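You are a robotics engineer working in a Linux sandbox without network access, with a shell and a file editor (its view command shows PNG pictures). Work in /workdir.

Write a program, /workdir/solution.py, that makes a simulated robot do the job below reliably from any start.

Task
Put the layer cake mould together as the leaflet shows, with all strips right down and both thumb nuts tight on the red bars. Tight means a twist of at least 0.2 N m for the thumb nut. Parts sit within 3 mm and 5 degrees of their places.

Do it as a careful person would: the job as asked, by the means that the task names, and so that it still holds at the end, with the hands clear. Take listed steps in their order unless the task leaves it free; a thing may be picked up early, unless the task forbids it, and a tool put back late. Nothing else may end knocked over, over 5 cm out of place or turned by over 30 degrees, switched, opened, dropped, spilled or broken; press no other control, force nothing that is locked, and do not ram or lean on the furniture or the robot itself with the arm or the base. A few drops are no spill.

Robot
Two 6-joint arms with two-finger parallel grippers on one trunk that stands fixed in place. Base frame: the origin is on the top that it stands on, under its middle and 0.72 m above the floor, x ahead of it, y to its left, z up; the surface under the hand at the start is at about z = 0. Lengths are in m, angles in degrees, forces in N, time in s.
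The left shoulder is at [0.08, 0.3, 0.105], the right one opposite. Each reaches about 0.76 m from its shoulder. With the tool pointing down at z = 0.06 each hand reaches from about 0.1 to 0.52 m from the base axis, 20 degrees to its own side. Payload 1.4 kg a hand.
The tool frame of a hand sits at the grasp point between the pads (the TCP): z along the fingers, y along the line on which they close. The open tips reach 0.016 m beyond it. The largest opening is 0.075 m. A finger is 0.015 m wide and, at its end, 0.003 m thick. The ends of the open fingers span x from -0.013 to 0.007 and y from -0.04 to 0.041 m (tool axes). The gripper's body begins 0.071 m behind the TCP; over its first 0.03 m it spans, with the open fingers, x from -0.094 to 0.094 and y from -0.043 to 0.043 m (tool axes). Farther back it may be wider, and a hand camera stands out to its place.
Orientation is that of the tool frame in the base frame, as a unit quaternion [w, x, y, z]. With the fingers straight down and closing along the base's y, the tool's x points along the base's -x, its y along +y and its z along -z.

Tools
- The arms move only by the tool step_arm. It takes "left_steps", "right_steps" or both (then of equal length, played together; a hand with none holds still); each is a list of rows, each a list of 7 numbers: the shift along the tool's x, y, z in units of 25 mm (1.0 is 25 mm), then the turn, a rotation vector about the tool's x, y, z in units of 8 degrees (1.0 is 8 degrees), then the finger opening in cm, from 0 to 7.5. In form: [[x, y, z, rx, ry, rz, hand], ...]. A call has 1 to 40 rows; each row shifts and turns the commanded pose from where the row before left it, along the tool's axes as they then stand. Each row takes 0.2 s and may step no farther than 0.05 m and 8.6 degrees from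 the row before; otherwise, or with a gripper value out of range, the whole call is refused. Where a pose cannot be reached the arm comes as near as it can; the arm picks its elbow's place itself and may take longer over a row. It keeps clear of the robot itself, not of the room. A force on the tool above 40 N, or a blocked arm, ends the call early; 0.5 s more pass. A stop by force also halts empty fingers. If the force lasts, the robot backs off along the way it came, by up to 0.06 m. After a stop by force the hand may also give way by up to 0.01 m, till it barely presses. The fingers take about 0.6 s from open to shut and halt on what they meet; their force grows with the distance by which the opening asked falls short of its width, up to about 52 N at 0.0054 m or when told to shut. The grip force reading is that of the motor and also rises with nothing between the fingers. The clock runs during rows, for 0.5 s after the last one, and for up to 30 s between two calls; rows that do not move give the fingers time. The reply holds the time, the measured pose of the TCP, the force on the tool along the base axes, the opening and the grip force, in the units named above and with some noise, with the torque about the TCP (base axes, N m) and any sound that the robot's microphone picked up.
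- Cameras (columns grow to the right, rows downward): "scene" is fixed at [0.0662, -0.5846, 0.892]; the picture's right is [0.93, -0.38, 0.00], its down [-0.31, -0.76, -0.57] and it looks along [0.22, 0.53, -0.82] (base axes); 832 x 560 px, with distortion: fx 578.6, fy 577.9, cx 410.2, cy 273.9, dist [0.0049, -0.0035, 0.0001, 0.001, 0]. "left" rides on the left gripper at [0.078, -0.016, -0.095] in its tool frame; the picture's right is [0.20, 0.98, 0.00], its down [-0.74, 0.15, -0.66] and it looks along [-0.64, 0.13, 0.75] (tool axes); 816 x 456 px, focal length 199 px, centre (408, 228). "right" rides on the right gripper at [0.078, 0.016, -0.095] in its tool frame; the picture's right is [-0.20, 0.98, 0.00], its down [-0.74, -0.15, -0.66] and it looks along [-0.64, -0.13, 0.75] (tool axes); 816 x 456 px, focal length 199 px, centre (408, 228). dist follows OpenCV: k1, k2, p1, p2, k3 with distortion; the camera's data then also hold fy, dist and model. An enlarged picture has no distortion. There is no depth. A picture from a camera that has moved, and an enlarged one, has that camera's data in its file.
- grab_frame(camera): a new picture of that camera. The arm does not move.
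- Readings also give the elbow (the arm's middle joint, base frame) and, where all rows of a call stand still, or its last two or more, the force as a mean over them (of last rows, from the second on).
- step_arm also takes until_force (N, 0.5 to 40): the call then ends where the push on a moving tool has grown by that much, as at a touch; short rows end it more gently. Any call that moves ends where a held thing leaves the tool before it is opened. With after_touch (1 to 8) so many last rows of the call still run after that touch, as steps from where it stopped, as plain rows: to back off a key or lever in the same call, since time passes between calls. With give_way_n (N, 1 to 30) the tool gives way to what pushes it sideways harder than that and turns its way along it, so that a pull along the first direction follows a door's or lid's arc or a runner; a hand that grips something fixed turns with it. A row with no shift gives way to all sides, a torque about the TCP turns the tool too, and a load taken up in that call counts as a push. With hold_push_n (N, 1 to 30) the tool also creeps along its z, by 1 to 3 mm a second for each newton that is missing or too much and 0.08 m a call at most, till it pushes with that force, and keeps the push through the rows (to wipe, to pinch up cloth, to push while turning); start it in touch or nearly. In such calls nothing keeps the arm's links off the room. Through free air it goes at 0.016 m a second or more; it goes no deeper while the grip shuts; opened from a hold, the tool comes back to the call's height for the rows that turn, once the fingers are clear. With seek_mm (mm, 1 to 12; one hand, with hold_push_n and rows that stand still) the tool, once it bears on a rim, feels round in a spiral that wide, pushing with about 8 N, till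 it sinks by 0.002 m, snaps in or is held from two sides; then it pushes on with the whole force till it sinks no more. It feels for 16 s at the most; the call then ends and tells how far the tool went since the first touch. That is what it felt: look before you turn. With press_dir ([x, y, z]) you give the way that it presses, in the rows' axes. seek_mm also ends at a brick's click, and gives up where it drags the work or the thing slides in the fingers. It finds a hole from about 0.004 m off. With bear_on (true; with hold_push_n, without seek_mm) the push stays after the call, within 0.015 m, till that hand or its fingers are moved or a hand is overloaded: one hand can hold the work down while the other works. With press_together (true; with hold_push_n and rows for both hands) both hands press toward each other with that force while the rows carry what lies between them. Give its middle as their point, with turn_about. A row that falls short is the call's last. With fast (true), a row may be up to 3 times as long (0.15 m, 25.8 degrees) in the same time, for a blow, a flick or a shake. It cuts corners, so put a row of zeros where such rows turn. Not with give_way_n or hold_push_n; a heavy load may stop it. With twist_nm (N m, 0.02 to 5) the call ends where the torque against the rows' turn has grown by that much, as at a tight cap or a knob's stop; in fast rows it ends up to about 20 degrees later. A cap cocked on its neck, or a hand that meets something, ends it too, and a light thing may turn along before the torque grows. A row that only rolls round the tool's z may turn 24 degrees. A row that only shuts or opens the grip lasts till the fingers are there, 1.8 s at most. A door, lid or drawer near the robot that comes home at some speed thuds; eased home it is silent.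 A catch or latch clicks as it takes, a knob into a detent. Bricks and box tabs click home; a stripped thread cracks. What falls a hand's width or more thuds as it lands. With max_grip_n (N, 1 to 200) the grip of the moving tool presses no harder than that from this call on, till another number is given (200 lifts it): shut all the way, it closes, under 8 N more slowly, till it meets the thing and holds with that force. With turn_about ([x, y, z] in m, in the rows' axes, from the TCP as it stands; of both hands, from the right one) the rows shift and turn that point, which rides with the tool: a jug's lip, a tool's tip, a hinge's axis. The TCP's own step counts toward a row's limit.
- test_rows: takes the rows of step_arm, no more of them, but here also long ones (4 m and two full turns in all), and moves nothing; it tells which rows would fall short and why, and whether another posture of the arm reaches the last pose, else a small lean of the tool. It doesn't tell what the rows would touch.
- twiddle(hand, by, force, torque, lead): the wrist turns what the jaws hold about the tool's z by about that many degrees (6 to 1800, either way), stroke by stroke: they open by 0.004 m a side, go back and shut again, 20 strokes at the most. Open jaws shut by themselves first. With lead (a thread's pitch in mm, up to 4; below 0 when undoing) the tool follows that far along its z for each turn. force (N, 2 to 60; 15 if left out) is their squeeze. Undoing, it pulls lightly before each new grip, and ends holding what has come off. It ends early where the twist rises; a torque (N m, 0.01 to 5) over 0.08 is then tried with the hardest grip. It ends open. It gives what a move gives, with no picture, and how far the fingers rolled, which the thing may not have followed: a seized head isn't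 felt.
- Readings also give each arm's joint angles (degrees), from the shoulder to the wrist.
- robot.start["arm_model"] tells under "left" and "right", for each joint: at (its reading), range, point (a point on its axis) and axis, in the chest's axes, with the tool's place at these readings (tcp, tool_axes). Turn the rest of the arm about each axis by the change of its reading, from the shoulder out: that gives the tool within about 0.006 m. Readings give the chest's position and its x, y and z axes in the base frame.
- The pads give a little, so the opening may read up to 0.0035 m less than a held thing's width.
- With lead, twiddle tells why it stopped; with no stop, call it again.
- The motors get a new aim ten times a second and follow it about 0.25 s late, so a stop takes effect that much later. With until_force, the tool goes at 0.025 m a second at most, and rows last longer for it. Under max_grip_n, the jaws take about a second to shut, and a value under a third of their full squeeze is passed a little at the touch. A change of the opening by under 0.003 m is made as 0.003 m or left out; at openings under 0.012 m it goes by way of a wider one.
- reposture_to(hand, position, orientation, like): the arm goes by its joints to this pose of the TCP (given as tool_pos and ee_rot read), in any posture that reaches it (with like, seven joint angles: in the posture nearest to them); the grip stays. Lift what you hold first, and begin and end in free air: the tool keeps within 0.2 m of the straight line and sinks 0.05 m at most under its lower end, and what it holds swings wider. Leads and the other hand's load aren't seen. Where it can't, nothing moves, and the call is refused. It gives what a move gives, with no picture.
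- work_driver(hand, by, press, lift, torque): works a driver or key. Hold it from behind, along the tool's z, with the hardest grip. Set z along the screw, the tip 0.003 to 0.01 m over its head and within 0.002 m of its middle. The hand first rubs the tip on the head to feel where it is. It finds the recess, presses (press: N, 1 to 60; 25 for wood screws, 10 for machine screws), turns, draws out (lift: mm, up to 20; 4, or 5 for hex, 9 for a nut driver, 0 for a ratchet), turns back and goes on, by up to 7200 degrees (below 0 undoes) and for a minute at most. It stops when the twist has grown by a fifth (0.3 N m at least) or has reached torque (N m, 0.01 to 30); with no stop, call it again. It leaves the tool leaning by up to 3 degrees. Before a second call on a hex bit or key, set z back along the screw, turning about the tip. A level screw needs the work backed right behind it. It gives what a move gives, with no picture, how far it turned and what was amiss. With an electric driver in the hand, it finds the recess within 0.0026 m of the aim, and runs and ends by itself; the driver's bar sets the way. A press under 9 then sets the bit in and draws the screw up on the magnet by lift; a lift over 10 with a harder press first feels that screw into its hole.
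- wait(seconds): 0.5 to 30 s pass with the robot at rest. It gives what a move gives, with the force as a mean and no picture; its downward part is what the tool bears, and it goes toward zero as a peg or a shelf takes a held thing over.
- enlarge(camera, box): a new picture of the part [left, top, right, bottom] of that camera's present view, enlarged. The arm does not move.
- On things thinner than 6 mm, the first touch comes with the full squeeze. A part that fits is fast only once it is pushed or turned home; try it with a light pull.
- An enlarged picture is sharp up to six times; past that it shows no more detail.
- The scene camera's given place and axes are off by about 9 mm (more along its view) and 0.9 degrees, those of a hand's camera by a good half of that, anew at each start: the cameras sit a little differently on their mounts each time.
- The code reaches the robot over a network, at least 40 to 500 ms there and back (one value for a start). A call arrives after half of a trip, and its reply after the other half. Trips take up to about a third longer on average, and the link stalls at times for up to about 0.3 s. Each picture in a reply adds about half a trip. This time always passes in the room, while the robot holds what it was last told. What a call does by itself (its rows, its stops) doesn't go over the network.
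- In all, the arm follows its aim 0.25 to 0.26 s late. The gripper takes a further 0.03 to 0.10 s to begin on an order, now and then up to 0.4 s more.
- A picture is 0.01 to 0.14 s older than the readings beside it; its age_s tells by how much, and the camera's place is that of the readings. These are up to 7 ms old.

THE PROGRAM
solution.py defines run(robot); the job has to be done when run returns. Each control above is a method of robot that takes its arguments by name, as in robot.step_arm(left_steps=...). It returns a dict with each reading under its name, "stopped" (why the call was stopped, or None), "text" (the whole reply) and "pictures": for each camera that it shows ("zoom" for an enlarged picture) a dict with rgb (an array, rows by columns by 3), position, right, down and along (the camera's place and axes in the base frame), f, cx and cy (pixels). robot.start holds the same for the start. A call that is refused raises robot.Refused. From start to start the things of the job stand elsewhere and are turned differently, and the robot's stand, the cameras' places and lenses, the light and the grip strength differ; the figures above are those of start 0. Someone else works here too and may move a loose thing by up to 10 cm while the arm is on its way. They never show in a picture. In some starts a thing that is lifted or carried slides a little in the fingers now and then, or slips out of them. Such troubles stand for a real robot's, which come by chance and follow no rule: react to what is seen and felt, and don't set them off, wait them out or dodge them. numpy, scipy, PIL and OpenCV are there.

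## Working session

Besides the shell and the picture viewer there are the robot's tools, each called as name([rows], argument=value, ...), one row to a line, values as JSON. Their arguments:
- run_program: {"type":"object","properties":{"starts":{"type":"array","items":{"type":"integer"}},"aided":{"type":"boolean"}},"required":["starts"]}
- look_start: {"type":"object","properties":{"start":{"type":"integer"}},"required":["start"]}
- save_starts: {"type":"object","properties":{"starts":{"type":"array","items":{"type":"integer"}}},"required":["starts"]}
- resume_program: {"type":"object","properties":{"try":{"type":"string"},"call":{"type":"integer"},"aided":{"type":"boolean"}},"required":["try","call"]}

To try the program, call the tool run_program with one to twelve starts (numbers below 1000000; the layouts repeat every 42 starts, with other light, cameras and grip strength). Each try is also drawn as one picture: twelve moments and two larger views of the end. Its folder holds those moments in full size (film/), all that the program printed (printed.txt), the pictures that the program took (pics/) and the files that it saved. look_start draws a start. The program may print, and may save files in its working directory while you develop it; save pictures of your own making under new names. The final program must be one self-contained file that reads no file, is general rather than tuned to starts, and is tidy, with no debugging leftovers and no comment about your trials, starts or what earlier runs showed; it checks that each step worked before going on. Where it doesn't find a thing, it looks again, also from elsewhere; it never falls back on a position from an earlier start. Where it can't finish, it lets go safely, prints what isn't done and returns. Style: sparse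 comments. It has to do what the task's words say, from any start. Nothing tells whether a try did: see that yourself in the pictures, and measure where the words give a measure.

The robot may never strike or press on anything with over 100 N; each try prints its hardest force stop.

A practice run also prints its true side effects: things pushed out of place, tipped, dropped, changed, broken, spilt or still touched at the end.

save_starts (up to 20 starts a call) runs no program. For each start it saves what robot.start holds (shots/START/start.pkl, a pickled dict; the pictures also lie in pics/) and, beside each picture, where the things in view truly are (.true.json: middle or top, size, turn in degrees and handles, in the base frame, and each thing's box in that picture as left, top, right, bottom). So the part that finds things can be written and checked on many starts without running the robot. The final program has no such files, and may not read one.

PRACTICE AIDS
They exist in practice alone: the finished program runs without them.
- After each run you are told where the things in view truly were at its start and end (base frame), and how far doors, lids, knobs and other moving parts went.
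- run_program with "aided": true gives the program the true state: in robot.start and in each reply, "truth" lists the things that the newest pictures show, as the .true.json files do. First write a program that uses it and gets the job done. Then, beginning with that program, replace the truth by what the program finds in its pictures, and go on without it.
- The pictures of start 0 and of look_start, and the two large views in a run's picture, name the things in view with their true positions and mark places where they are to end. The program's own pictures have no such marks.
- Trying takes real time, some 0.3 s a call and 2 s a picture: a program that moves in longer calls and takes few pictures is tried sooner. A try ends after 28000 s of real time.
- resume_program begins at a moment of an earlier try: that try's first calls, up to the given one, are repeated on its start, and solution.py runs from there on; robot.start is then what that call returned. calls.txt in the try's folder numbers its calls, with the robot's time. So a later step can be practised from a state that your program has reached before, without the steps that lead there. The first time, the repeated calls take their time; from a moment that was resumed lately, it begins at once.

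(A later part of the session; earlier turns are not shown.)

```bash
cd /workdir/dev; cat parts/f_bench.py parts/g_plan.py
```

```text
# Seeing

ON_TABLE = spread(15, 15, 0.2, 0.1, 0.1, 12)
IN_SLOT = spread(0.7, 0.3, 0.15, 1, 0.1, 0.15)


class Bench:
    """The robot and the things, as far as they are known."""

    def __init__(self, robot):
        self.robot, self.belief, self.rng = robot, Belief(), np.random.default_rng(0)
        self.hands = [Hand(robot, self.belief, side) for side in ("left", "right")]
        picture = robot.start["pictures"]["scene"]
        self.scene = Camera(self.belief, "scene", picture, camera_pose(picture), spread(8, 8, 12, 0.7, 0.7, 0.7))
        self.loose = [Body(self.belief, shape)
                      for shape in (PLATE, LONG_RACK, CROSS_RACK, BAR, BAR, NUT, NUT, LEAFLET)]
        self.plate, long_rack, cross_rack = self.loose[:3]
        self.bars, self.nuts, self.leaflet = self.loose[3:5], self.loose[5:7], self.loose[7]
        self.leaflet_likeness = 1.2
        self.longs, self.crosses = (
            [Body(self.belief, shape, upright(0, y, SLOT_FLOOR), IN_SLOT, rack) for y in slots]
            for shape, slots, rack in ((LONG, LONG_SLOTS, long_rack), (CROSS, CROSS_SLOTS, cross_rack)))
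        self.slots = {parts[0].shape: [Place(part.parent, part.value) for part in parts]
                      for parts in (self.longs, self.crosses)}
        self.places = {shape: [Place(self.plate, value) for value in values] for shape, values in (
            (LONG, upright(0, GROOVES, GROOVE_FLOOR)), (CROSS, upright(NOTCHES, 0, DECK, np.pi / 2)),
            (BAR, upright(STUDS, 0, 47, np.pi / 2)), (NUT, upright(STUDS, 0, 63)))}
        self.active = self.overview = None

    def bodies(self):
        return [body for body in self.loose + self.longs + self.crosses if body.known()]

    def view(self, camera, box=None, picture=None):
        if picture is None and box is None:
            picture = self.robot.grab_frame(camera=camera.name)["pictures"][camera.name]
        elif picture is None:
            picture = self.robot.enlarge(camera=camera.name, box=box)["pictures"]["zoom"]
        view = View(camera, picture)
        ball = np.vstack([circle(1, 0, 8), circle(0.7, 0.7, 6), circle(0.7, -0.7, 6)])
        for hand in self.hands:
            if camera is hand.camera:
                view.hide(mapped(hand.tool.world(), grid((-80, 5), (-62, 62), (-72, -100))))
            else:
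                for centre, radius in zip(*hand.spheres(hand.arm.q)):
                    view.hide(centre + 0.9 * radius * ball)
        return view

    def hide_fingers(self, view):
        for hand in self.hands:
            for points in hand.finger_points(hand.gap):
                view.hide(mapped(hand.tool.world(), points))
        return view

    def blur(self, view, body):
        """By how many pixels the body may lie off its believed place in the view."""
        trials = self.rng.multivariate_normal(np.zeros(6), body.doubt_from(view.camera), 60, method="eigh")
        local = mapped(body.seen_from(view.camera) @ twist(trials), body.shape.boxes.mean(1))
        pixels = np.clip(view.pixels(local), -view.size, 2 * view.size)
        return norm(pixels.std(0), axis=1).max()

    def align(self, view, body):
        cov = 2 * body.doubt_from(view.camera)
        errors = view.best_match(body.shape, body.world(), cov, self.rng)
        self.belief.measure(body.jacobian_from(view.camera), errors, spread(2, 2, 2, 1, 1, 1))

    def parts_on(self, body):
        return [part for part in self.bodies() if part.parent is body]

    def confirm(self, view, body, others=()):
        """Fits the body with what sits on it, and others. Gives the fit if the view bears it out."""
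        saved, parts = self.belief.save(), self.parts_on(body)
        if body.parent is None and body.shape.patches and self.blur(view, body) > 5:
            self.align(view, body)
        fit = fit_edges(view, [body, *parts, *others], self.bodies(), np.clip(1.5 * self.blur(view, body), 2.5, 4))
        if fit.support(body, parts) > 0.5 and fit.surprise < 150:
            return fit
        self.belief.restore(saved)
        return None

    def refit(self, view, body, sigmas, tries=20):
        """Finds a part that has shifted on its parent by about sigmas, from several guesses."""
        body.loosen(sigmas)
        saved, best = self.belief.save(), (0.0, None)
        for guess in self.rng.normal(size=(tries, 6)) * sigmas * np.linspace(0, 1.3, tries)[:, None] ** 0.5:
            body.nudge(guess)
            fit = fit_edges(view, [body], self.bodies(), 3)
            if fit.support(body) > best[0]:
                best = fit.support(body), self.belief.save()
            self.belief.restore(saved)
        if best[0] > 0.55:
            self.belief.restore(best[1])
        return best[0] > 0.55

    def search(self, view, body):
        """Looks for a body all over the view."""
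        twins = [other.world()[:3, 3] for other in self.bodies() if other.shape is body.shape and other is not body]
        saved = self.belief.save()
        for likeness, place in view.candidates(body.shape, self.rng):
            if likeness > 1.2 and all(norm(place[:2, 3] - twin[:2]) > 22 for twin in twins):
                if place[:3, 0] @ body.last[:3, 0] < 0:
                    place = place @ upright(yaw=np.pi)
                body.reset(place, ON_TABLE)
                # Where it lies depends on where the camera really is.
                errors = body.doubt_from(view.camera).diagonal()[:2]
                body.loosen(np.r_[np.sqrt(errors), 0, 0, 0, 0])
                self.belief.measure(body.jacobian_from(view.camera)[:2], np.zeros(2), (10, 10))
                if self.confirm(view, body) and view.likeness(body.shape, body.world()) > 1:
                    return True
                self.belief.restore(saved)
        return False

    def find_leaflet(self, view):
        """The leaflet is only kept clear of, so the view in which it fits best is enough."""
        for likeness, place in view.candidates(LEAFLET, self.rng):
            facing = place[:2, 0] @ place[:2, 3]
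            if facing > 350 and likeness > self.leaflet_likeness:
                self.leaflet.value, self.leaflet_likeness = place, likeness

    def shown(self, view, body):
        """The share of the body that the view should show."""
        local = mapped(body.seen_from(view.camera), body.shape.patches[0][0])
        return (view.lookup(view.hidden, view.pixels(local), 1) == 0).mean()

    def scan(self, view):
        """Checks the things that are known and looks for the others."""
        things = [body for body in self.loose if body.parent is None and body is not self.leaflet]
        for body in things:
            if body.known() and self.shown(view, body) > 0.5 and not self.confirm(view, body):
                if view.likeness(body.shape, body.world()) < 0:
                    body.forget()
        for body in things:
            if not body.known():
                self.search(view, body)
        self.find_leaflet(view)

    def fit_fingers(self, hand):
        """Finds how the camera sits on the hand from where it sees the open fingers."""
        view, saved, results = self.view(hand.camera), self.belief.save(), []
        for shift in ((0, 0, 0), (0, 7, 0), (0, -7, 0), (5, 0, 5), (-5, 0, -5)):
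            hand.camera.value = pose(shift) @ hand.camera.value
            outlines = fit_edges(view, hand.fingers, [], 8).outlines.values()
            results.append((sum(outline.weights.mean() for outline in outlines) / 2, self.belief.save()))
            self.belief.restore(saved)
        support, saved = max(results, key=lambda result: result[0])
        if support > 0.55:
            self.belief.restore(saved)
            fit_edges(self.view(hand.camera, [306, 150, 510, 264]), hand.fingers, [], 3)
            hand.camera.loosen(spread(0.2, 0.2, 0.2, 0.05, 0.05, 0.05))
        return support > 0.55


# Planning

EASE = np.array([0, 0, 12, 5, 0, 0]) * DEG   # further margin to the limits in free air
PINCH = np.array([-0.5, 0, 13])              # where the pads meet, in the tool frame


def grip_pose(z, offset, lean):
    """The tool's pose in a part's frame that pinches it at height z."""
    downward = np.diag([1.0, -1, -1]) @ rotation(np.multiply.outer(lean, (0, DEG, 0)))
    return upright(-offset, 0, z) @ pose(axes=downward) @ pose(-PINCH)


def raised(poses, heights):
    return upright(z=np.reshape(heights, (-1,) + (1,) * (poses.ndim - 2))) @ poses


class Kind:
    """How one kind of part is gripped, how far it is lifted out and from where it is lowered."""

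    def __init__(self, width, opening, z, offsets, rise, hover, turns=2):
        self.width, self.opening, self.z, self.rise, self.hover = width, opening, z, rise, hover
        offset, lean = grid(offsets, range(-35, 36, 5)).T
        self.grips, self.costs = grip_pose(z, offset, lean), (lean / 20) ** 2 + 0.3 * (offset != offsets[0])
        self.turns = upright(yaw=np.arange(turns) * 2 * np.pi / turns)


KINDS = {LONG: Kind(5, 20, 31, (16, -16, 28, -28), 15, 10),
         CROSS: Kind(5, 20, 29, (0, 45, -45), 15, 44),
         BAR: Kind(22, 38, 7, (10, 0, -10), 10, 27),
         NUT: Kind(30, 44, 7, (0,), 10, 17, 24)}


class Place(NamedTuple):
    """Where a part can rest: on a base, or with none on the table."""
    base: Body
    value: np.ndarray

    def world(self):
        return self.base.world() @ self.value if self.base else self.value


class Move(NamedTuple):
    cost: float
    hand: Hand = None
    grip: np.ndarray = None
    place: Place = None


def cheapest(moves):
    return min(moves, key=lambda move: move.cost, default=Move(np.inf))


class Planner(Bench):
    def load_points(self, hand, opening):
        """Points on the fingers and on what they hold, in the tool frame."""
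        points = [*hand.finger_points(opening)]
        points += [finger.shape.points[::2] + (0, side * opening / 2, 0)
                   for finger, side in zip(hand.fingers, (-1, 1))]
        if hand.held:
            points.append(mapped(hand.held.value, hand.held.shape.points[::4]))
        return np.vstack(points)

    def room(self, hand, q, opening, ignore=(), floor=0.0, alone=False):
        """How far the arm keeps off everything else at these joint angles."""
        centres, radii = hand.spheres(q)
        points = mapped(hand.poses(q), self.load_points(hand, opening))
        centres = np.concatenate([centres[..., 3:, :], points], -2)
        radii = np.r_[radii[3:], np.zeros(points.shape[-2])]
        room = np.minimum(centres[..., 2] - floor, norm(centres[..., :2], axis=-1) - 45)
        if not self.leaflet.known():
            room = np.minimum(room, 520 - centres[..., 0])
        other = self.hands[hand is self.hands[0]]
        for centre, radius in zip(*(array[::2] for array in other.spheres(PARKED if alone else other.arm.q))):
            room = np.minimum(room, norm(centres - centre, axis=-1) - radius - 15)
        for body in self.bodies():
            if body not in ignore and body is not hand.held:
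                local, boxes = mapped(inv(body.world()), centres), body.shape.boxes
                if body.shape not in (PLATE, LEAFLET):
                    boxes = [(boxes[:, 0].min(0), boxes[:, 1].max(0))]
                for low, high in boxes:
                    room = np.minimum(room, norm(local - np.clip(local, low, high), axis=-1))
        return (room - radii).min(-1)

    def strain(self, hand, q):
        """A cost that grows as joints near their limits."""
        margins = np.minimum(q - hand.arm.low, hand.arm.high - q) / (np.array([20, 20, 35, 10, 20, 20]) * DEG)
        return (np.maximum(0, 1 - margins) ** 2).sum(-1)

    def rate(self, hand, goals, rise, opening, ignore):
        """The cost of working at these tool poses with a straight way up of rise."""
        q, miss = hand.angles(raised(goals, (0, rise, rise + 30)))
        costs = np.full(goals.shape[:-2], np.inf)
        fine = (miss[:2] < 0.3).all(0)
        if fine.any():
            q = q[:, fine]
            room = self.room(hand, q[0], opening, ignore, alone=True)
            wide = self.room(hand, q[0], opening, set(self.bodies()) - {self.leaflet}, -99, alone=True)
            tight = np.where((room < 1.5) | (wide < 8), np.inf, 1 / np.maximum(room, 1) + 15 / np.maximum(wide, 1))
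            costs[fine] = self.strain(hand, q[:2]).max(0) + miss[2, fine] / 20 + tight
        return costs

    def transfer(self, part, source, place):
        """The easiest move of a part to a place, from the pose source or, with None, as it is held."""
        kind, moves = KINDS[part.shape], []
        ignore = [part, self.plate] if part.shape in (BAR, NUT) else [part]
        for hand in self.hands:
            if source is not None:
                grips = kind.grips
                picking = kind.costs + self.rate(hand, source @ kind.turns[:, None] @ grips,
                                                 kind.rise, kind.opening, ignore)
            elif hand.held is part:
                grips, picking = inv(part.value)[None], np.zeros((1, 1))
            else:
                continue
            held, hand.held = hand.held, None
            placing = self.rate(hand, place.world() @ kind.turns[:, None] @ grips,
                                kind.hover if place.base else kind.rise, kind.opening, ignore)
            hand.held = held
            costs = picking.min(0) + placing.min(0)
            best = costs.argmin()
            before, after = kind.turns[[picking[:, best].argmin(), placing[:, best].argmin()]]
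            moves.append(Move(costs[best], hand, before @ grips[best],
                              Place(place.base, place.value @ after @ inv(before))))
        return cheapest(moves)

    def stands(self, part):
        """Free places where a part can be set down to be gripped anew."""
        places = self.places[part.shape] * (part.shape is not NUT) + self.slots.get(part.shape, [])
        places = [place for place in places
                  if place.base.known() and self.occupant(part.shape, place) in (None, part)]
        return places if part.shape in self.slots else places + self.clearings(part)

    def clearings(self, part):
        """Places on the bare table with room for the part and the fingers."""
        x, y, yaw = grid(range(160, 460, 30), range(-420, 421, 30), (0, 45, 90, 135)[:1 + 3 * (part.shape is BAR)]).T
        spots, view = upright(x, y, 0, yaw * DEG), self.overview
        ground = grid(*np.linspace(-1, 1, 15) * (part.shape.boxes.max((0, 1))[:2, None] + 25), 0)
        labels = view.lookup(view.label, view.pixels(mapped(inv(view.camera.world()) @ spots, ground)), OTHER)
        free = (labels == TABLE).mean(1) > 0.97
        for body in set(self.bodies()) - {part}:
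            local = mapped(inv(body.world()) @ spots, ground)[..., :2]
            low, high = body.shape.boxes.min((0, 1))[:2], body.shape.boxes.max((0, 1))[:2]
            free &= ~((local > low - 5) & (local < high + 5)).all(2).any(1)
        chosen = []
        for spot in sorted(spots[free], key=lambda spot: norm(spot[:2, 3] - (280, 0))):
            if all(norm(spot[:2, 3] - other[:2, 3]) > 80 or spot[0, 0] != other[0, 0] for other in chosen):
                chosen.append(spot)
        return [Place(None, spot) for spot in chosen[:16]]

    def occupant(self, shape, place):
        return next((part for part in self.parts_on(place.base) if part.shape is shape
                     and norm(part.value[:2, 3] - place.value[:2, 3]) < 12), None)

    def plan(self, part, place):
        """The next move that gets a part to its place, by way of a stand where need be."""
        source = None if any(hand.held is part for hand in self.hands) else part.world()
        moves = [self.transfer(part, source, place)]
        if moves[0].cost > 7:
            for stand in self.stands(part):
                move = self.transfer(part, source, stand)
                if move.cost < np.inf:
                    moves.append(move._replace(cost=move.cost + 3 + self.transfer(part, stand.world(), place).cost))
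        if cheapest(moves).cost == np.inf:
            raise Trouble(f"no hand can bring the {part.shape.name} to its place")
        return cheapest(moves)

    def stroke(self, nut, place):
        """The hand and its grips on a nut, turning clockwise, that make the longest stroke."""
        best = (0, None, None)
        for hand in self.hands:
            for lean in range(-30, 31, 5):
                grips = upright(yaw=np.arange(720, 0, -10) * DEG) @ grip_pose(KINDS[NUT].z, 0, lean)
                q, miss = hand.angles(raised(place.world() @ grips, (0, 8)), slack=-EASE / 3)
                fine = (miss < 0.3).all(0)
                fine[fine] = self.room(hand, q[0, fine], KINDS[NUT].opening, self.nuts + self.bars + [self.plate],
                                       alone=True) > 8
                length = 0
                for last, good in enumerate(fine):
                    length = (length + 1) * good
                    worth = length - abs(lean) / 5 + 2 * (hand is self.active)
                    if length > 3 and worth > best[0]:
                        best = worth, hand, grips[last + 1 - length:last + 1]
        if not best[0]:
            raise Trouble("no hand can turn the thumb nut")
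        return best[1:]

    def column(self, hand, q, height):
        """Joint angles that take the tool straight up to this height, leaning it off the limits."""
        start = hand.poses(q)
        rise = max(0.0, height - start[2, 3])
        heights = np.linspace(0, rise, 2 + int(rise / 10))
        return hand.angles(raised(start, heights), q, lever=60.0,
                           slack=-np.outer(np.minimum(heights / 40, 1), EASE))[0]

    def route(self, hand, goal):
        """The postures that lead straight up from here, and those across to above the goal."""
        floor = STUD_TOP + 8 + 2 * np.sqrt(hand.tool.doubt_from(None)[2, 2])
        for height in range(110, 260, 15):
            up, end = self.column(hand, hand.arm.q, height), self.column(hand, goal, height)[-1]
            for retreat in (0, 12, 24, 36):
                middle = (up[-1] + end) / 2 + np.array([0, -1, 1, 0, 0, 0]) * retreat * DEG
                across = np.vstack([np.linspace(up[-1], middle, 12), np.linspace(middle, end, 12)])
                if self.room(hand, across, hand.opening, floor=floor).min() > 10:
                    return up, [middle, end][not retreat:]
        raise Trouble(f"the {hand.side} arm has no free way")

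    def vantage(self, hand, points, used):
        """A posture from which the hand's camera sees these points well, unlike those used."""
        turn, shoulder, tilt, roll = grid(range(-60, 91, 15), (-20, 0, 20, 40), (8, 18, 30), range(-100, 101, 50)).T
        q = np.c_[turn, shoulder, 102 - shoulder - tilt,
                  78 + 0 * turn, 90 + 0 * turn, roll] * DEG
        local = mapped(inv(hand.poses(q) @ hand.camera.value), points)
        u, v = np.moveaxis(local[..., :2] / np.maximum(local[..., 2:], 1), -1, 0)
        seen = (abs(u) < 1.8) & (abs(v) < 1) & ((v < -0.25) | (abs(u) > 0.9))
        worth = seen.mean(1) - norm(local.mean(1), axis=1) / 1500
        for other in used:
            worth -= 0.5 * np.exp(-(norm(q - other, axis=1) / (45 * DEG)) ** 2)
        q = q[np.argsort(-worth)[:150]]
        q = q[self.room(hand, q, hand.opening, floor=STUD_TOP) > 30]
        if not len(q):
            raise Trouble(f"the {hand.side} arm has no room to look from")
        return q[0]
```

```bash
cd /workdir/dev; cat parts/h_job.py; cat harness.py; cat build.sh; cat ../solution.py; cat ed.py
```

```text
# The job

SLIDE = spread(0.7, 0.05, 0.7, 0.15, 0.7, 0.05)   # of a part in the fingers
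CREEP = spread(0.4, 0.4, 0, 0, 0, 0.15)           # of a thing on the table
SETTLING = spread(0.7, 0.7, 0.7, 1.5, 0.7, 0.5)   # of a part that is let go
PITCH, TWIST = 1.25, 0.38                         # the studs' thread; N m to tighten to


class Job(Planner):
    def look(self, camera):
        return self.hide_fingers(self.view(camera))

    def travel(self, hand, goal):
        """Takes the hand over everything to above the goal posture."""
        up, across = self.route(hand, goal)
        if abs(up[-1] - up[0]).max() > DEG:
            hand.follow(up, 25 if up[0, 2] > 55 * DEG else 8)
        for q in across:
            hand.swing(q)
        hand.follow(across[-1:])

    def descend(self, hand, goal):
        """Comes down from above to the goal pose."""
        q, miss = hand.angles(goal, hand.arm.q, slack=2 * DEG)
        if miss > 2:
            raise Trouble(f"the {hand.side} arm can't reach")
        if norm(hand.miss(self.column(hand, q, hand.tool.world()[2, 3])[-1])[:3]) > 20:
            self.travel(hand, q)
        hand.follow(self.column(hand, q, hand.tool.world()[2, 3])[::-1], 10)

    def park(self, hand):
        if abs(hand.arm.q - PARKED).max() > 5 * DEG:
            self.travel(hand, PARKED)

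    def use(self, hand):
        self.park(self.hands[hand is self.hands[0]])
        self.active = hand

    def tour(self, hand, points, count):
        """Views of these points from as many different postures."""
        self.use(hand)
        used = []
        for _ in range(count):
            used.append(self.vantage(hand, points, used))
            self.travel(hand, used[-1])
            if not hand.calibrated and hand.gap > 70:
                hand.calibrated = self.fit_fingers(hand)
            yield self.look(hand.camera)

    def look_down(self):
        for hand in self.hands:
            self.park(hand)
        self.overview = self.look(self.scene)
        self.scan(self.overview)

    def survey(self):
        self.look_down()
        for hand in self.hands:
            hand.calibrated = self.fit_fingers(hand)
            place = self.plate.world() if self.plate.known() else self.plate.last
            for view in self.tour(hand, mapped(place, PLATE.patches[0][0]), 4):
                self.scan(view)

    def find(self, body):
        """Looks for a thing from above, then with the hands where it was, then all over the table."""
        if not body.known():
            self.look_down()
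        areas = [body.last[:3, 3] + circle(100, 0, 12), *(circle(150, 0, 12) + (400, y, 0) for y in (300, -300, 0))]
        for points in areas:
            for hand in sorted(self.hands, key=lambda hand: norm(hand.arm.stand[:3, 3] - points.mean(0))):
                if not body.known():
                    for view in self.tour(hand, points, 2):
                        self.scan(view)
        if not body.known():
            raise Trouble(f"the {body.shape.name} is not to be found")

    def check(self, hand, base):
        """Takes a picture of the base, which must be where it is thought to be, and of what is held."""
        view, held = self.look(hand.camera), [hand.held] if hand.held else []
        for part in held:
            if not hand.holds(KINDS[part.shape].width):
                raise Trouble(f"the {part.shape.name} has slipped out")
            part.loosen(SLIDE)
            if not self.confirm(view, part) and not self.refit(view, part, SLIDE * (6, 2, 6, 2, 12, 2)):
                raise Trouble(f"the {part.shape.name} can't be made out in the fingers")
        if base is None:
            return None, view
        base.loosen(CREEP)
        fit = self.confirm(view, base)
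        if not fit:
            base.loosen(ON_TABLE * (0.5, 0.5, 0, 0, 0, 0.5))
            fit = self.confirm(view, base)
        if not fit:
            base.forget()
            self.search(view, base)
            raise Trouble(f"the {base.shape.name} is not where it was")
        return fit, view

    def pick(self, hand, part, grip):
        kind, base = KINDS[part.shape], part.parent or part
        depth = part.shape.height - kind.z + 8
        self.use(hand)
        self.travel(hand, hand.angles(raised(part.world() @ grip, depth)[0])[0])
        hand.opening = kind.opening
        self.check(hand, base)
        self.descend(hand, raised(part.world() @ grip, depth)[0])
        fit, _ = self.check(hand, base)
        if fit.support(part) < 0.4:
            raise Trouble(f"the {part.shape.name} is not where it was")
        hand.settle(raised(part.world() @ grip, depth)[0], 3)
        path = hand.straight(part.world() @ grip)
        if hand.follow(path, 5, free=False) or norm(hand.miss(path[-1])[:3]) > 6:
            raise Trouble(f"the fingers don't get down to the {part.shape.name}")
        hand.grip(0)
        if not hand.holds(kind.width):
            hand.grip(kind.opening)
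            raise Trouble(f"the fingers missed the {part.shape.name}")
        part.attach(hand.tool)
        hand.held = part
        part.loosen(spread(0.5, 1, 0.5, 2, 0.5, 1.5))
        rows = [1, 3, 5]
        self.belief.measure((adjoint(part.value) @ part.jacobian_from(hand.tool))[rows],
                            -untwist(part.value @ grip)[rows], (0.2, 0.7 * DEG, 0.3 * DEG))
        hand.follow(hand.straight(raised(hand.tool.world(), kind.rise)[0]), 6)

    def aim(self, hand, place, height):
        """The tool's pose that holds its part so high over the place."""
        return raised(place.world(), height)[0] @ inv(hand.held.value)

    def offset(self, part, place):
        """How the part lies against the place, in the place's axes, whichever way round it is."""
        offsets = untwist(inv(place.world()) @ part.world() @ KINDS[part.shape].turns)
        return offsets[abs(offsets[:, 5]).argmin()]

    def seated(self, part, place):
        offset = self.offset(part, place)
        return norm(offset[:2]) < 2.8 and offset[2] < (9 if part.shape is NUT else 1) and norm(offset[3:5]) < 4 * DEG

    def line_up(self, hand, place, hover):
        for _ in range(2):
            hand.settle(self.aim(hand, place, hover), 1)
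            self.check(hand, place.base)
            if norm(self.offset(hand.held, place)[:2]) < 1.5:
                break

    def lower(self, hand, place):
        """Lowers the part by stages until it sinks no more under a light push."""
        height = self.offset(hand.held, place)[2]
        floor = 7 if hand.held.shape is NUT and place.base else 0
        for _ in range(8):
            goal = max(height - 16, floor - (2 if height > floor + 1 else 9))
            hand.follow(hand.straight(self.aim(hand, place, goal)), 2.5, free=False)
            before, height = height, self.offset(hand.held, place)[2]
            self.note("lowered", hand, hand.held, place)
            if goal < floor - 2 or height > before - 1.5:
                break

    def put(self, hand, place):
        part = hand.held
        kind = KINDS[part.shape]
        hover = kind.hover if place.base else kind.rise
        self.use(hand)
        self.travel(hand, hand.angles(self.aim(hand, place, hover))[0])
        self.check(hand, place.base)
        self.descend(hand, self.aim(hand, place, hover))
        shift = np.zeros(2)
        for attempt in range(7):
            trial = Place(place.base, place.value @ upright(*shift))
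            if place.base:
                self.line_up(hand, trial, hover)
            self.lower(hand, trial)
            self.check(hand, place.base)
            self.note("seen", hand, part, place)
            if not place.base or self.seated(part, place):
                return self.release(hand, place)
            miss = self.offset(part, place)[:2]
            shift = np.clip(shift - 0.5 * miss + 0.8 * (attempt > 0) * circle(1, 0, 3)[attempt % 3, :2], -1.8, 1.8)
            hand.follow(hand.straight(self.aim(hand, place, hover + 1)), 6)
        raise Trouble(f"the {part.shape.name} does not go in")

    def release(self, hand, place):
        part = hand.held
        kind = KINDS[part.shape]
        hand.relax()
        hand.grip(kind.opening)
        part.attach(place.base)
        hand.held = None
        part.loosen(SETTLING)
        hand.follow(hand.straight(raised(hand.tool.world(), part.shape.height - kind.z + 8)[0]), 6)
        fit, view = self.check(hand, place.base or part)
        if fit.support(part) < 0.5 and not self.refit(view, part, 4 * SETTLING):
            raise Trouble(f"the {part.shape.name} did not stay")
        self.note("released", hand, part, place)

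    def note(self, *arguments):
        pass

    def install(self, part, place):
        """Moves a part until it sits in its place."""
        for _ in range(8):
            try:
                for body in (self.plate, part.parent if isinstance(part.parent, Body) else part):
                    self.find(body)
                move = self.plan(part, place)
                if not move.hand.held:
                    self.pick(move.hand, part, move.grip)
                self.put(move.hand, move.place)
                if self.seated(part, place):
                    return
            except Trouble as trouble:
                print("Once more, as", trouble)
                self.recover()
        raise Trouble(f"a {part.shape.name} is not in its place")

    def recover(self):
        for hand in self.hands:
            if hand.held and not hand.holds(KINDS[hand.held.shape].width):
                hand.held.forget()
                hand.held = None
                raise Trouble("dropped")

    def screw(self, nut, place):
        """Turns a nut down stroke by stroke until the twist twice stops the hand."""
        hand, grips = self.stroke(nut, place)
        feed = np.linspace(0, PITCH * (len(grips) - 1) / 36, len(grips))

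        def path():
            height = np.clip(self.offset(nut, place)[2], 0, 8)
            return hand.angles(upright(z=np.maximum(height - feed, 0)) @ place.world() @ grips)[0]

        self.use(hand)
        hand.opening = KINDS[NUT].opening
        self.travel(hand, path()[len(grips) // 2])
        self.check(hand, self.plate)
        self.descend(hand, raised(hand.poses(path()[len(grips) // 2]), 4)[0])
        stops = 0
        for _ in range(int(10 / feed[-1]) + 4):
            back = path()
            hand.follow(back[norm(back - hand.arm.q, axis=1).argmin()::-1], turn=15)
            nut.loosen(spread(0.1, 0.1, 1, 0.2, 0.2, 0))
            self.check(hand, self.plate)
            self.note("stroke", hand, nut, place)
            forth = path()
            hand.settle(hand.poses(forth[0]), 2.5)
            hand.grip(0)
            gripped = hand.holds(KINDS[NUT].width)
            stopped = gripped and hand.follow(forth, turn=3 if stops else 7.5, free=False, twist_nm=TWIST)
            if stopped:
                hand.relax()
            hand.grip(KINDS[NUT].opening)
            stops = stops + 1 if stopped and "torque" in stopped else 0
            if stops > 1 and self.offset(nut, place)[2] < 1.5:
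                hand.follow(hand.straight(raised(hand.tool.world(), 12)[0]), 6)
                return
        raise Trouble("a thumb nut does not get tight")

    def assemble(self):
        self.survey()
        for parts in (self.longs, self.crosses, self.bars, self.nuts):
            self.stage(parts)

    def stage(self, parts):
        parts, places = list(parts), list(self.places[parts[0].shape])
        while parts:
            for body in (self.plate, *(part.parent or part for part in parts)):
                self.find(body)
            costs = np.array([[self.transfer(part, part.world(), place).cost for place in places] for part in parts])
            rows, columns = linear_sum_assignment(np.minimum(costs, 20))
            hardest = costs[rows, columns].argmax()
            part, place = parts.pop(rows[hardest]), places.pop(columns[hardest])
            self.install(part, place)
            if part.shape is NUT:
                self.screw(part, place)


"""development wrapper: logs, overlays, snapshots"""
import sys,time,pickle,os,traceback,glob,builtins
sys.path.insert(0,'/workdir/dev')
import numpy as np,cv2,core
from core import *
np.set_printoptions(precision=2,suppress=True,linewidth=200)
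NAMES={'base plate':'mould base plate','long strip':'long mould strip','cross strip':'cross mould strip'}
U=np.repeat([1,DEG],3)
class Tap:
    def __init__(s,robot):
        s.r=robot;s.start=robot.start;s.Refused=robot.Refused;s.n=0;s.truth=robot.start.get('truth');s.clock=0;s.pics=0;s.last=None;s.seen={}
        s.watch(s.truth)
    def watch(s,truth):
        for t in truth or ():
            if 'mould strip' in t['name']: continue
            c=np.array(t['centre'])*1e3;old=s.seen.setdefault(t['name'],[])
            if not any(norm(c-o)<3 for o in old):
                if c[2]<15 or t['name'] not in('thumb nut','clamp bar'):
                    if len(old)>=(2 if t['name'] in('thumb nut','clamp bar') else 1): log('TRUTH moved',t['name'],c,t['yaw'],t['tilt'],'was',old[-1] if len(old)==1 else old)
                    old.append(c)
    def __getattr__(s,name):
        f=getattr(s.r,name)
        def call(**k):
            try: r=f(**k)
            except s.Refused as e: log('REFUSED',name,e);raise
            s.n+=1;s.clock=r.get('clock',s.clock);s.last=r
            if r.get('pictures'): s.pics+=1
            if r.get('truth') and r.get('pictures'): s.truth=r['truth'];s.watch(s.truth)
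            extra=[l for l in r['text'].split('\n') if l.strip() and not l.startswith(('clock','left_','right_','chest','left joints allow','right joints allow','stopped'))]
            if name not in('grab_frame','enlarge') and (extra or r['stopped']): log('TEXT',name,r['stopped'],extra)
            return r
        return call
tap=None;out=None;job=None
def log(*a): print(f'[{tap.n:4d} {tap.clock:6.1f}]',*a,file=out,flush=True)
def overlay(view,outlines,tag):
    im=cv2.resize(view.image.astype(np.uint8)[:,:,::-1],None,fx=1.5,fy=1.5,interpolation=cv2.INTER_CUBIC)
    for o in outlines.values():
        if not o.body.known(): continue
        uv=view.pixels(mapped(o.body.seen_from(view.camera),o.points))
        for p,k in zip(uv,o.weights): cv2.circle(im,tuple(np.clip(np.rint(((p+.5)*1.5-.5)*4),-1e5,1e5).astype(int).tolist()),3,(0,255,255) if k>.4 else (255,0,255),-1,cv2.LINE_AA,2)
    cs,_=cv2.findContours(view.hidden,cv2.RETR_LIST,cv2.CHAIN_APPROX_SIMPLE);cv2.drawContours(im,[(c*1.5).astype(np.int32) for c in cs],-1,(255,128,0),1)
    cv2.imwrite(f'o{tap.n:04d}_{tag}.jpg',im,[1,80])
def truth_of(body):
    if not tap.truth: return None
    c=mapped(body.world(),np.array([[0,0,body.shape.boxes[:,1,2].max()/2]]))[0]
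    ts=[t for t in tap.truth if t['name']==NAMES.get(body.shape.name,body.shape.name)]
    return min(ts,key=lambda t:norm(np.array(t['centre'])*1e3-c)) if ts else None
def patch():
    fe=core.fit_edges
    def fit_edges(view,bodies,solids,blur):
        r=fe(view,bodies,solids,blur);fit_edges.last=(view,r,blur);return r
    core.fit_edges=fit_edges
    cf=Bench.confirm
    def confirm(self,view,body,*a,**k):
        W=body.value;b=self.blur(view,body);ok=cf(self,view,body,*a,**k);_,r,blur=fit_edges.last
        log('  confirm' if ok else '  CONFIRM-NOT',view.camera.name,body.shape.name,'blur %.1f'%b,'sup %.2f chi %.0f'%(r.support(body,self.parts_on(body)),r.surprise),'moved',untwist(inv(W)@body.value)/U,' '.join('%s%.2f/%d'%(o.body.shape.name[0],r.support(o.body),len(o.points)) for o in r.outlines.values()))
        if not ok or not isinstance(body.parent,Frame): overlay(view,r.outlines,body.shape.name.replace(' ','')[:9])
        return ok
    Bench.confirm=confirm
    def wrap(cls,name,after=None,before=None):
        f=getattr(cls,name)
        def g(self,*a,**k):
            if before: before(self,*a,**k)
            r=f(self,*a,**k)
            if after: after(self,r,*a,**k)
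            return r
        setattr(cls,name,g)
    wrap(Bench,'fit_fingers',lambda j,ok,h:log('fingers',h.side,ok,untwist(h.camera.value@inv(h.camera.nominal))/U))
    wrap(Bench,'refit',lambda j,ok,v,b,*a,**k:log('REFIT',b.shape.name,ok,untwist(b.value)/U))
    wrap(Hand,'swing',lambda h,r,q:log('  swing',h.side,q/DEG,'miss',(q-h.arm.q)/DEG,'sag',h.sag/DEG))
    wrap(Hand,'follow',lambda h,r,p,*a,**k:log('  follow',h.side,'miss',(p[-1]-h.arm.q)/DEG,untwist(inv(h.poses(p[-1]))@h.tool.world())/U,'F',h.force,'gap %.1f'%h.gap))
    wrap(Hand,'settle',lambda h,r,g,*a,**k:log('  settle',h.side,h.miss(h.straight(g)[-1])/U))
    wrap(Hand,'grip',lambda h,r,o,*a,**k:log('  grip',h.side,o,'gap %.1f'%h.gap,tap.last.get(h.side+'_grip_force')))
    wrap(Job,'plan',lambda j,r,p,*a,**k:log('plan',p.shape.name,'%.2f'%r.cost,r.hand.side,'lean %.0f'%(np.arcsin(np.hypot(*r.grip[:2,2]))/DEG),r.grip[:3,3],'to',r.place.base and r.place.base.shape.name,r.place.value[:3,3]))
    wrap(Job,'stroke',lambda j,r,*a:log('plan stroke',r[0].side,len(r[1]),'lean %.0f'%(np.arcsin(np.hypot(*r[1][0,:2,2]))/DEG)))
    wrap(Job,'survey',lambda j,r:report(j))
    for n in('install','screw','recover'): wrap(Job,n,None,lambda j,*a,n=n:snapshot(j,n,a))
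    vw=Bench.view
    def view(self,camera,box=None,picture=None):
        r=vw(self,camera,box,picture)
        for h in self.hands:
            if h.camera is camera and picture is None:
                p=next(iter(tap.last['pictures'].values()))
                e=untwist(inv(h.arm.as_read(h.arm.q)[0])@camera_pose(p)@inv(camera.nominal))/U
                if box is None and norm(e[3:])>.25: log('LATE',e)
        return r
    Bench.view=view
    def note(self,tag,hand,part,place):
        t=truth_of(part) if tag!='lowered' else None
        log(tag,part.shape.name,'off',self.offset(part,place)/U,'F',hand.force,'gap %.1f'%hand.gap,*(('truth',t['centre'],t['yaw'],t['tilt'],t['foot_top_z']) if t else ()))
    Job.note=note
    wrap(Job,'check',lambda j,r,h,b:h.held and log('  held',untwist(inv(pose(axes=np.diag([1.,-1,-1])))@h.held.value)/U))
    def pr(*a): log('PRINT',*a);builtins.print(f'[{tap.n}]',*a)
    core.print=pr
class SP(pickle.Pickler):
    def persistent_id(s,o):
        if isinstance(o,Tap): return 'tap'
        if isinstance(o,Shape) and o.name!='finger': return o.name
class SU(pickle.Unpickler):
    def persistent_load(s,n):
        return tap if n=='tap' else next(v for v in vars(core).values() if isinstance(v,Shape) and v.name==n)
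def snapshot(job,tag='',args=()):
    job.args=args
    with open(f'state{tap.n:04d}.pkl','wb') as f: SP(f).dump(job)
    log('SNAPSHOT',tag)
def load(path): return SU(open(path,'rb')).load()
def report(job):
    for b in job.loose:
        if b.known():
            W=b.world();t=truth_of(b);log('at',b.shape.name,W[:3,3],'yaw %.1f'%(np.arctan2(W[1,0],W[0,0])/DEG),'truth',t and (t['centre'],t['yaw']))
        else: log('UNKNOWN',b.shape.name)
    for h in job.hands: log(h.side,'offsets',h.arm.value/DEG,'base',untwist(inv(h.arm.stand)@h.arm.parent.value)/U,'mount',untwist(h.camera.value@inv(h.camera.nominal))/U)
def start(robot,body,n=0):
    global tap,out
    out=open('log.txt','w');tap=type('T',(),dict(n=0,clock=0));tap=Tap(robot);tap.n=n;patch();t0=time.time()
    try: body(tap)
    except Exception: log('EXCEPTION',traceback.format_exc());print(traceback.format_exc()[-200:])
    print('calls',tap.n,'pics',tap.pics,'clock',tap.clock,'real %.0f cpu %.0f'%(time.time()-t0,time.process_time()))
#!/bin/sh
cd /workdir/dev; cat parts/*.py > core.py
import sys; sys.path.insert(0,'/workdir/dev')
import harness as H
from core import *
def body(robot):
    Job.screw=lambda *a:None
    Job(robot).assemble()
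def run(robot): H.start(robot,body)
def sub(f,a,b,n=1):
    f='/workdir/dev/parts/'+f
    import glob; f=glob.glob(f+'*')[0]
    s=open(f).read(); assert a in s,(f,a); assert n==0 or s.count(a)==n,(f,a,s.count(a)); open(f,'w').write(s.replace(a,b))
def between(f,a,b,new):
    import glob; f=glob.glob('/workdir/dev/parts/'+f+'*')[0]
    s=open(f).read(); i=s.index(a); j=s.index(b,i) if b else len(s); open(f,'w').write(s[:i]+new+s[j:])
```

View /workdir/start0/pics/000_scene.png

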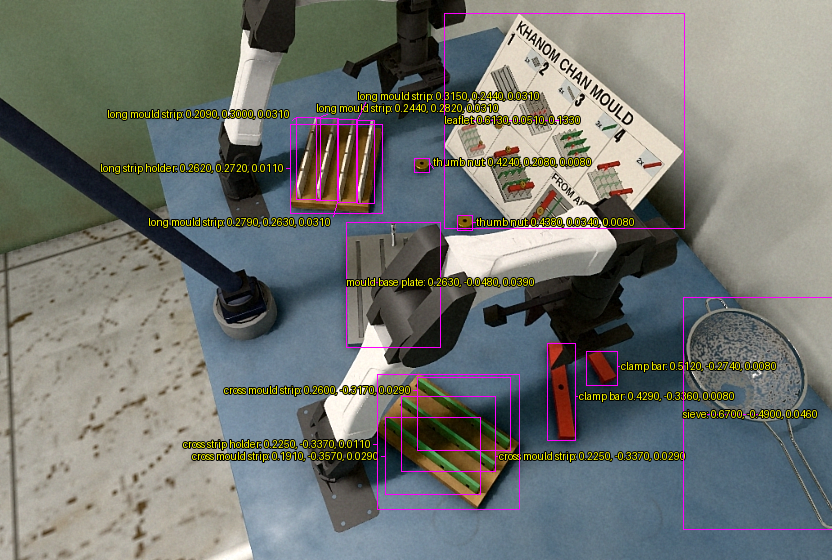

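```bash
cd /workdir/runs; ls; grep -E "plan|seen|released|lowered|PRINT|TEXT|LATE|NOT|REFIT|TRUTH|UNKNOWN|EXC" 030_start4/log.txt | cut -c1-220 | head -90
```

```text
004_start11
005_start0
005_start8
006_start2
006_start8
007_start20
007_start3
008_start8
009_start8
009_start9
010_start8
011_start8
012_start8
013_start8
014_start8
015_start8
016_start8
017_start8
018_start8
019_start8
020_start8
021_start8
022_start8
023_start8
024_start1
024_start4
025_start4
026_start4
027_start4
028_start4
029_start4
030_start1
030_start4
[   7    7.2]   CONFIRM-NOT scene long strip holder blur 7.2 sup 0.31 chi 17 moved [ 0.  0.  0. -0.  0. -0.] l0.26/185 l0.24/262 l0.11/262 l0.45/262 l0.39/262
[  37   45.6] plan long strip 0.60 left lean 0 [15.5 -0.  44. ] to base plate [  0.  -67.5   9. ]
[  56   77.1] lowered long strip off [ 0.18  0.1   0.96 -0.16 -0.16  0.11] F [ 1.3 -3.3  0.4] gap 4.2
[  57   78.5] lowered long strip off [ 1.   -0.2  -1.92 -0.24 -0.09 -0.03] F [ 2.  -6.6  3.7] gap 4.2
[  58   78.5] seen long strip off [ 1.2  -0.18 -1.74 -0.27 -0.2  -0.05] F [ 2.  -6.6  3.7] gap 4.2 truth [0.255, -0.113, 0.031] -170.0 0 [0.009, 0.053]
[  62   83.4] released long strip off [ 1.13  0.02 -1.59  0.09 -0.05 -0.06] F [-1.2  1.1 -2.6] gap 20.0 truth [0.255, -0.113, 0.031] -170.0 0 [0.009, 0.053]
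[  62   83.4] plan long strip 0.36 left lean 0 [-15.5   0.   44. ] to base plate [ 0.  67.5  9. ]
[  80  114.5] lowered long strip off [-0.23  0.11 -0.69  0.18 -0.11  0.07] F [ 0.9 -0.9  3.1] gap 4.2
[  81  116.1] lowered long strip off [ 0.72  0.12 -1.25  0.24 -0.06  0.  ] F [ 3.  -1.8  7.2] gap 4.2
[  82  116.1] seen long strip off [-0.16 -0.14 -0.8   0.34 -0.03  0.19] F [ 3.  -1.8  7.2] gap 4.2 truth [0.229, 0.02, 0.032] -169.0 1 [0.009, 0.056]
[  86  120.6] released long strip off [-0.51 -0.1  -1.54  0.26 -0.12  0.14] F [-0.2 -0.1 -2.4] gap 20.0 truth [0.23, 0.02, 0.031] -170.0 0 [0.009, 0.053]
[  86  120.6] plan long strip 0.35 left lean 0 [15.5 -0.  44. ] to base plate [ 0.  22.5  9. ]
[ 102  143.8] lowered long strip off [ 0.4   0.14 -1.97  0.19 -0.33 -0.2 ] F [ 1.8 -1.9  4. ] gap 4.2
[ 103  145.2] lowered long strip off [ 1.19  0.4  -2.42  0.01 -0.17  0.06] F [ 3.9 -3.2  7.8] gap 4.2
[ 104  145.2] seen long strip off [ 0.23  0.25 -2.27 -0.03 -0.08 -0.09] F [ 3.9 -3.2  7.8] gap 4.2 truth [0.237, -0.024, 0.031] 10.0 0 [0.009, 0.053]
[ 108  149.8] released long strip off [ 0.36  0.31 -2.12 -0.11 -0.43 -0.19] F [ 0.7 -0.2 -2.2] gap 20.0 truth [0.237, -0.024, 0.031] 10.0 0 [0.009, 0.053]
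[ 108  149.8] plan long strip 0.35 left lean 0 [15.5 -0.  44. ] to base plate [  0.  -22.5   9. ]
[ 124  172.0] lowered long strip off [ 0.73  0.5   1.21 -0.23  0.2   0.22] F [-1.1  1.1  2.6] gap 4.2
[ 125  173.0] lowered long strip off [-0.38  0.03  1.25 -0.28  0.17  0.03] F [-0.5  0.1  4.2] gap 4.2
[ 126  173.0] seen long strip off [-0.25  0.1   0.56 -0.24 -0.17  0.11] F [-0.5  0.1  4.2] gap 4.2 truth [0.245, -0.068, 0.032] 10.0 1 [0.009, 0.056]
[ 130  177.9] released long strip off [-0.01  0.36 -1.31  0.5   0.26  0.04] F [ 0.4  1.1 -1.8] gap 20.0 truth [0.245, -0.069, 0.031] 10.0 0 [0.009, 0.053]
[ 130  177.9] plan cross strip 0.56 right lean 5 [-1.63  0.   41.91] to base plate [-56.   0.  13.]
[ 149  207.0] lowered cross strip off [-1.57  0.6  24.4   0.08  0.46  0.25] F [0.9 3.4 2.8] gap 3.9
[ 150  209.4] lowered cross strip off [ 0.08 -0.14  7.14 -0.03  0.08 -0.03] F [-0.2  1.7  2.2] gap 3.9
[ 151  211.2] lowered cross strip off [-0.34 -0.2  -1.05 -0.11 -0.   -0.06] F [-1.   1.5  4.1] gap 3.9
[ 152  212.5] lowered cross strip off [-0.39 -0.17 -1.3  -0.08  0.03 -0.06] F [-1.1  2.5  8.7] gap 3.9
[ 153  212.5] seen cross strip off [-0.09 -0.62 -1.35 -0.18  0.2  -0.04] F [-1.1  2.5  8.7] gap 3.9 truth [0.187, -0.057, 0.033] 100.0 0 [0.013, 0.053]
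[ 157  216.9] released cross strip off [-0.16 -0.68 -0.8  -0.34  0.15 -0.  ] F [ 0.2 -0.3 -1.9] gap 20.0 truth [0.187, -0.057, 0.033] 100.0 0 [0.013, 0.053]
[ 157  216.9] plan cross strip 0.52 right lean 5 [-1.63  0.   41.91] to base plate [ 0.  0. 13.]
[ 175  245.2] lowered cross strip off [ 0.33 -0.23 28.21 -0.05 -0.09  0.06] F [-0.6  0.6  1.3] gap 3.9
[ 176  247.4] lowered cross strip off [ 0.48 -0.03 12.03 -0.25 -0.08  0.03] F [ 0.8 -0.1  1.9] gap 3.9
[ 177  249.4] lowered cross strip off [-0.28  0.12 -1.27  0.01  0.05 -0.18] F [0.5 2.9 4.5] gap 3.9
[ 178  250.8] lowered cross strip off [-0.07  0.06 -1.53 -0.08  0.   -0.24] F [1.5 4.2 9.4] gap 3.9
[ 179  250.8] seen cross strip off [-0.05  0.26 -1.47 -0.09  0.18 -0.13] F [1.5 4.2 9.4] gap 3.9 truth [0.241, -0.047, 0.033] 100.0 0 [0.013, 0.053]
[ 183  255.2] released cross strip off [-0.01  0.37 -1.01  0.18  0.07 -0.14] F [ 0.  -0.1 -2.7] gap 20.0 truth [0.241, -0.047, 0.033] 100.0 0 [0.013, 0.053]
[ 183  255.2] plan cross strip 0.51 right lean 5 [-1.63  0.   41.91] to base plate [56.  0. 13.]
[ 199  277.4] lowered cross strip off [-0.45  0.74 29.29  0.24 -0.04 -0.16] F [-0.2  0.9  1.4] gap 3.9
[ 200  279.8] lowered cross strip off [ 0.06  1.02 11.75  0.34  0.19 -0.09] F [ 0.3 -0.2  1.6] gap 3.9
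[ 201  282.0] lowered cross strip off [-0.66  0.46 -1.26  0.44  0.4  -0.06] F [1.3 1.4 4.2] gap 3.9
[ 202  283.2] lowered cross strip off [-0.63  0.5  -1.14 -0.29  0.03  0.16] F [2.1 3.1 4.4] gap 3.9
[ 203  283.2] seen cross strip off [-0.38  0.8  -1.6  -0.29  0.17  0.23] F [2.1 3.1 4.4] gap 3.9 truth [0.296, -0.037, 0.033] 101.0 0 [0.013, 0.053]
[ 207  287.9] released cross strip off [-0.24  0.51 -1.08 -0.47  0.1   0.25] F [-1.  -0.9 -2.7] gap 20.0 truth [0.296, -0.037, 0.033] 101.0 0 [0.013, 0.053]
[ 207  287.9] plan clamp bar 0.98 right lean 5 [ 8.37 -0.   19.91] to base plate [88.  0. 47.]
[ 223  310.4] lowered clamp bar off [-0.59  0.07 12.    0.05 -0.22 -0.12] F [1.1 2.2 1.2] gap 21.1
[ 224  312.8] lowered clamp bar off [-0.36 -0.01 -0.22  0.04  0.26 -0.24] F [1.9 2.9 4.4] gap 21.1
[ 225  314.4] lowered clamp bar off [-0.34  0.07 -0.6  -0.35  0.21 -0.03] F [3.9 5.5 9.3] gap 21.1
[ 226  314.4] seen clamp bar off [-0.82 -0.25 -0.22 -0.52  0.31 -0.15] F [3.9 5.5 9.3] gap 21.1 truth [0.329, -0.032, 0.055] 100.0 0 [0.047, 0.063]
[ 230  318.8] released clamp bar off [-0.96 -0.3   0.05 -0.85  0.42 -0.1 ] F [-1.1 -1.9 -3.5] gap 38.0 truth [0.329, -0.031, 0.055] 100.0 0 [0.047, 0.063]
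[ 230  318.8] plan clamp bar 0.87 right lean 0 [ 9.5 -0.  20. ] to base plate [-88.   0.  47.]
[ 248  344.4] lowered clamp bar off [0.41 0.36 9.86 0.2  0.16 0.08] F [ 0.1 -0.5  2. ] gap 21.1
[ 249  346.1] lowered clamp bar off [-0.83 -0.14  0.06  0.01  0.04 -0.24] F [-0.5  3.5  4.6] gap 21.1
[ 250  347.5] lowered clamp bar off [-0.33  0.04 -0.57 -0.3   0.05 -0.31] F [0.5 3.4 9.7] gap 21.1
[ 251  347.5] seen clamp bar off [-1.03  0.2  -0.24 -0.44  0.34 -0.3 ] F [0.5 3.4 9.7] gap 21.1 truth [0.156, -0.063, 0.055] -80.0 0 [0.047, 0.063]
[ 255  352.0] released clamp bar off [-0.97  0.07  0.06 -0.6   0.43 -0.18] F [-0.4 -0.3 -3.6] gap 38.0 truth [0.156, -0.063, 0.055] -80.0 0 [0.047, 0.063]
[ 255  352.0] plan thumb nut 2.03 left lean 20 [-2.46  4.26 19.04] to base plate [88.  0. 63.]
[ 274  384.2] lowered thumb nut off [-0.17 -0.85  5.56  0.08  0.29 -0.25] F [ 2.6 -2.2  4.8] gap 28.9
[ 275  385.8] lowered thumb nut off [ 0.45 -0.    5.92 -0.34 -0.47  0.17] F [ 5.  -4.2  5.8] gap 28.9
[ 276  385.8] seen thumb nut off [ 0.82 -0.43  6.14 -0.6  -0.65  0.04] F [ 5.  -4.2  5.8] gap 28.9 truth [0.329, -0.031, 0.078] -75.0 0 [0.07, 0.086]
[ 280  390.1] released thumb nut off [ 0.63 -0.5   6.18 -1.46 -0.58 -0.04] F [-1.6  1.4 -2.5] gap 43.9 truth [0.329, -0.031, 0.078] -75.0 0 [0.07, 0.086]
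[ 280  390.1] plan thumb nut 0.86 left lean 5 [ 0.61  0.16 19.99] to base plate [-88.   0.  63.]
[ 297  414.3] lowered thumb nut off [ 1.22  0.39  6.48  0.14 -0.14  0.07] F [ 1.4 -3.7  2.7] gap 28.9
[ 298  416.1] lowered thumb nut off [-1.16  0.1   6.01 -0.11  0.04 -0.1 ] F [ 2.  -3.2  8.5] gap 28.9
[ 299  416.1] seen thumb nut off [ 0.2   0.14  6.53 -0.1  -0.23  0.09] F [ 2.  -3.2  8.5] gap 28.9 truth [0.155, -0.062, 0.078] 161.0 0 [0.07, 0.086]
[ 303  420.7] released thumb nut off [ 0.29 -0.06  6.77  0.14 -0.68  0.16] F [-0.6  1.4 -2.7] gap 43.9 truth [0.155, -0.062, 0.078] 161.0 0 [0.07, 0.086]
```

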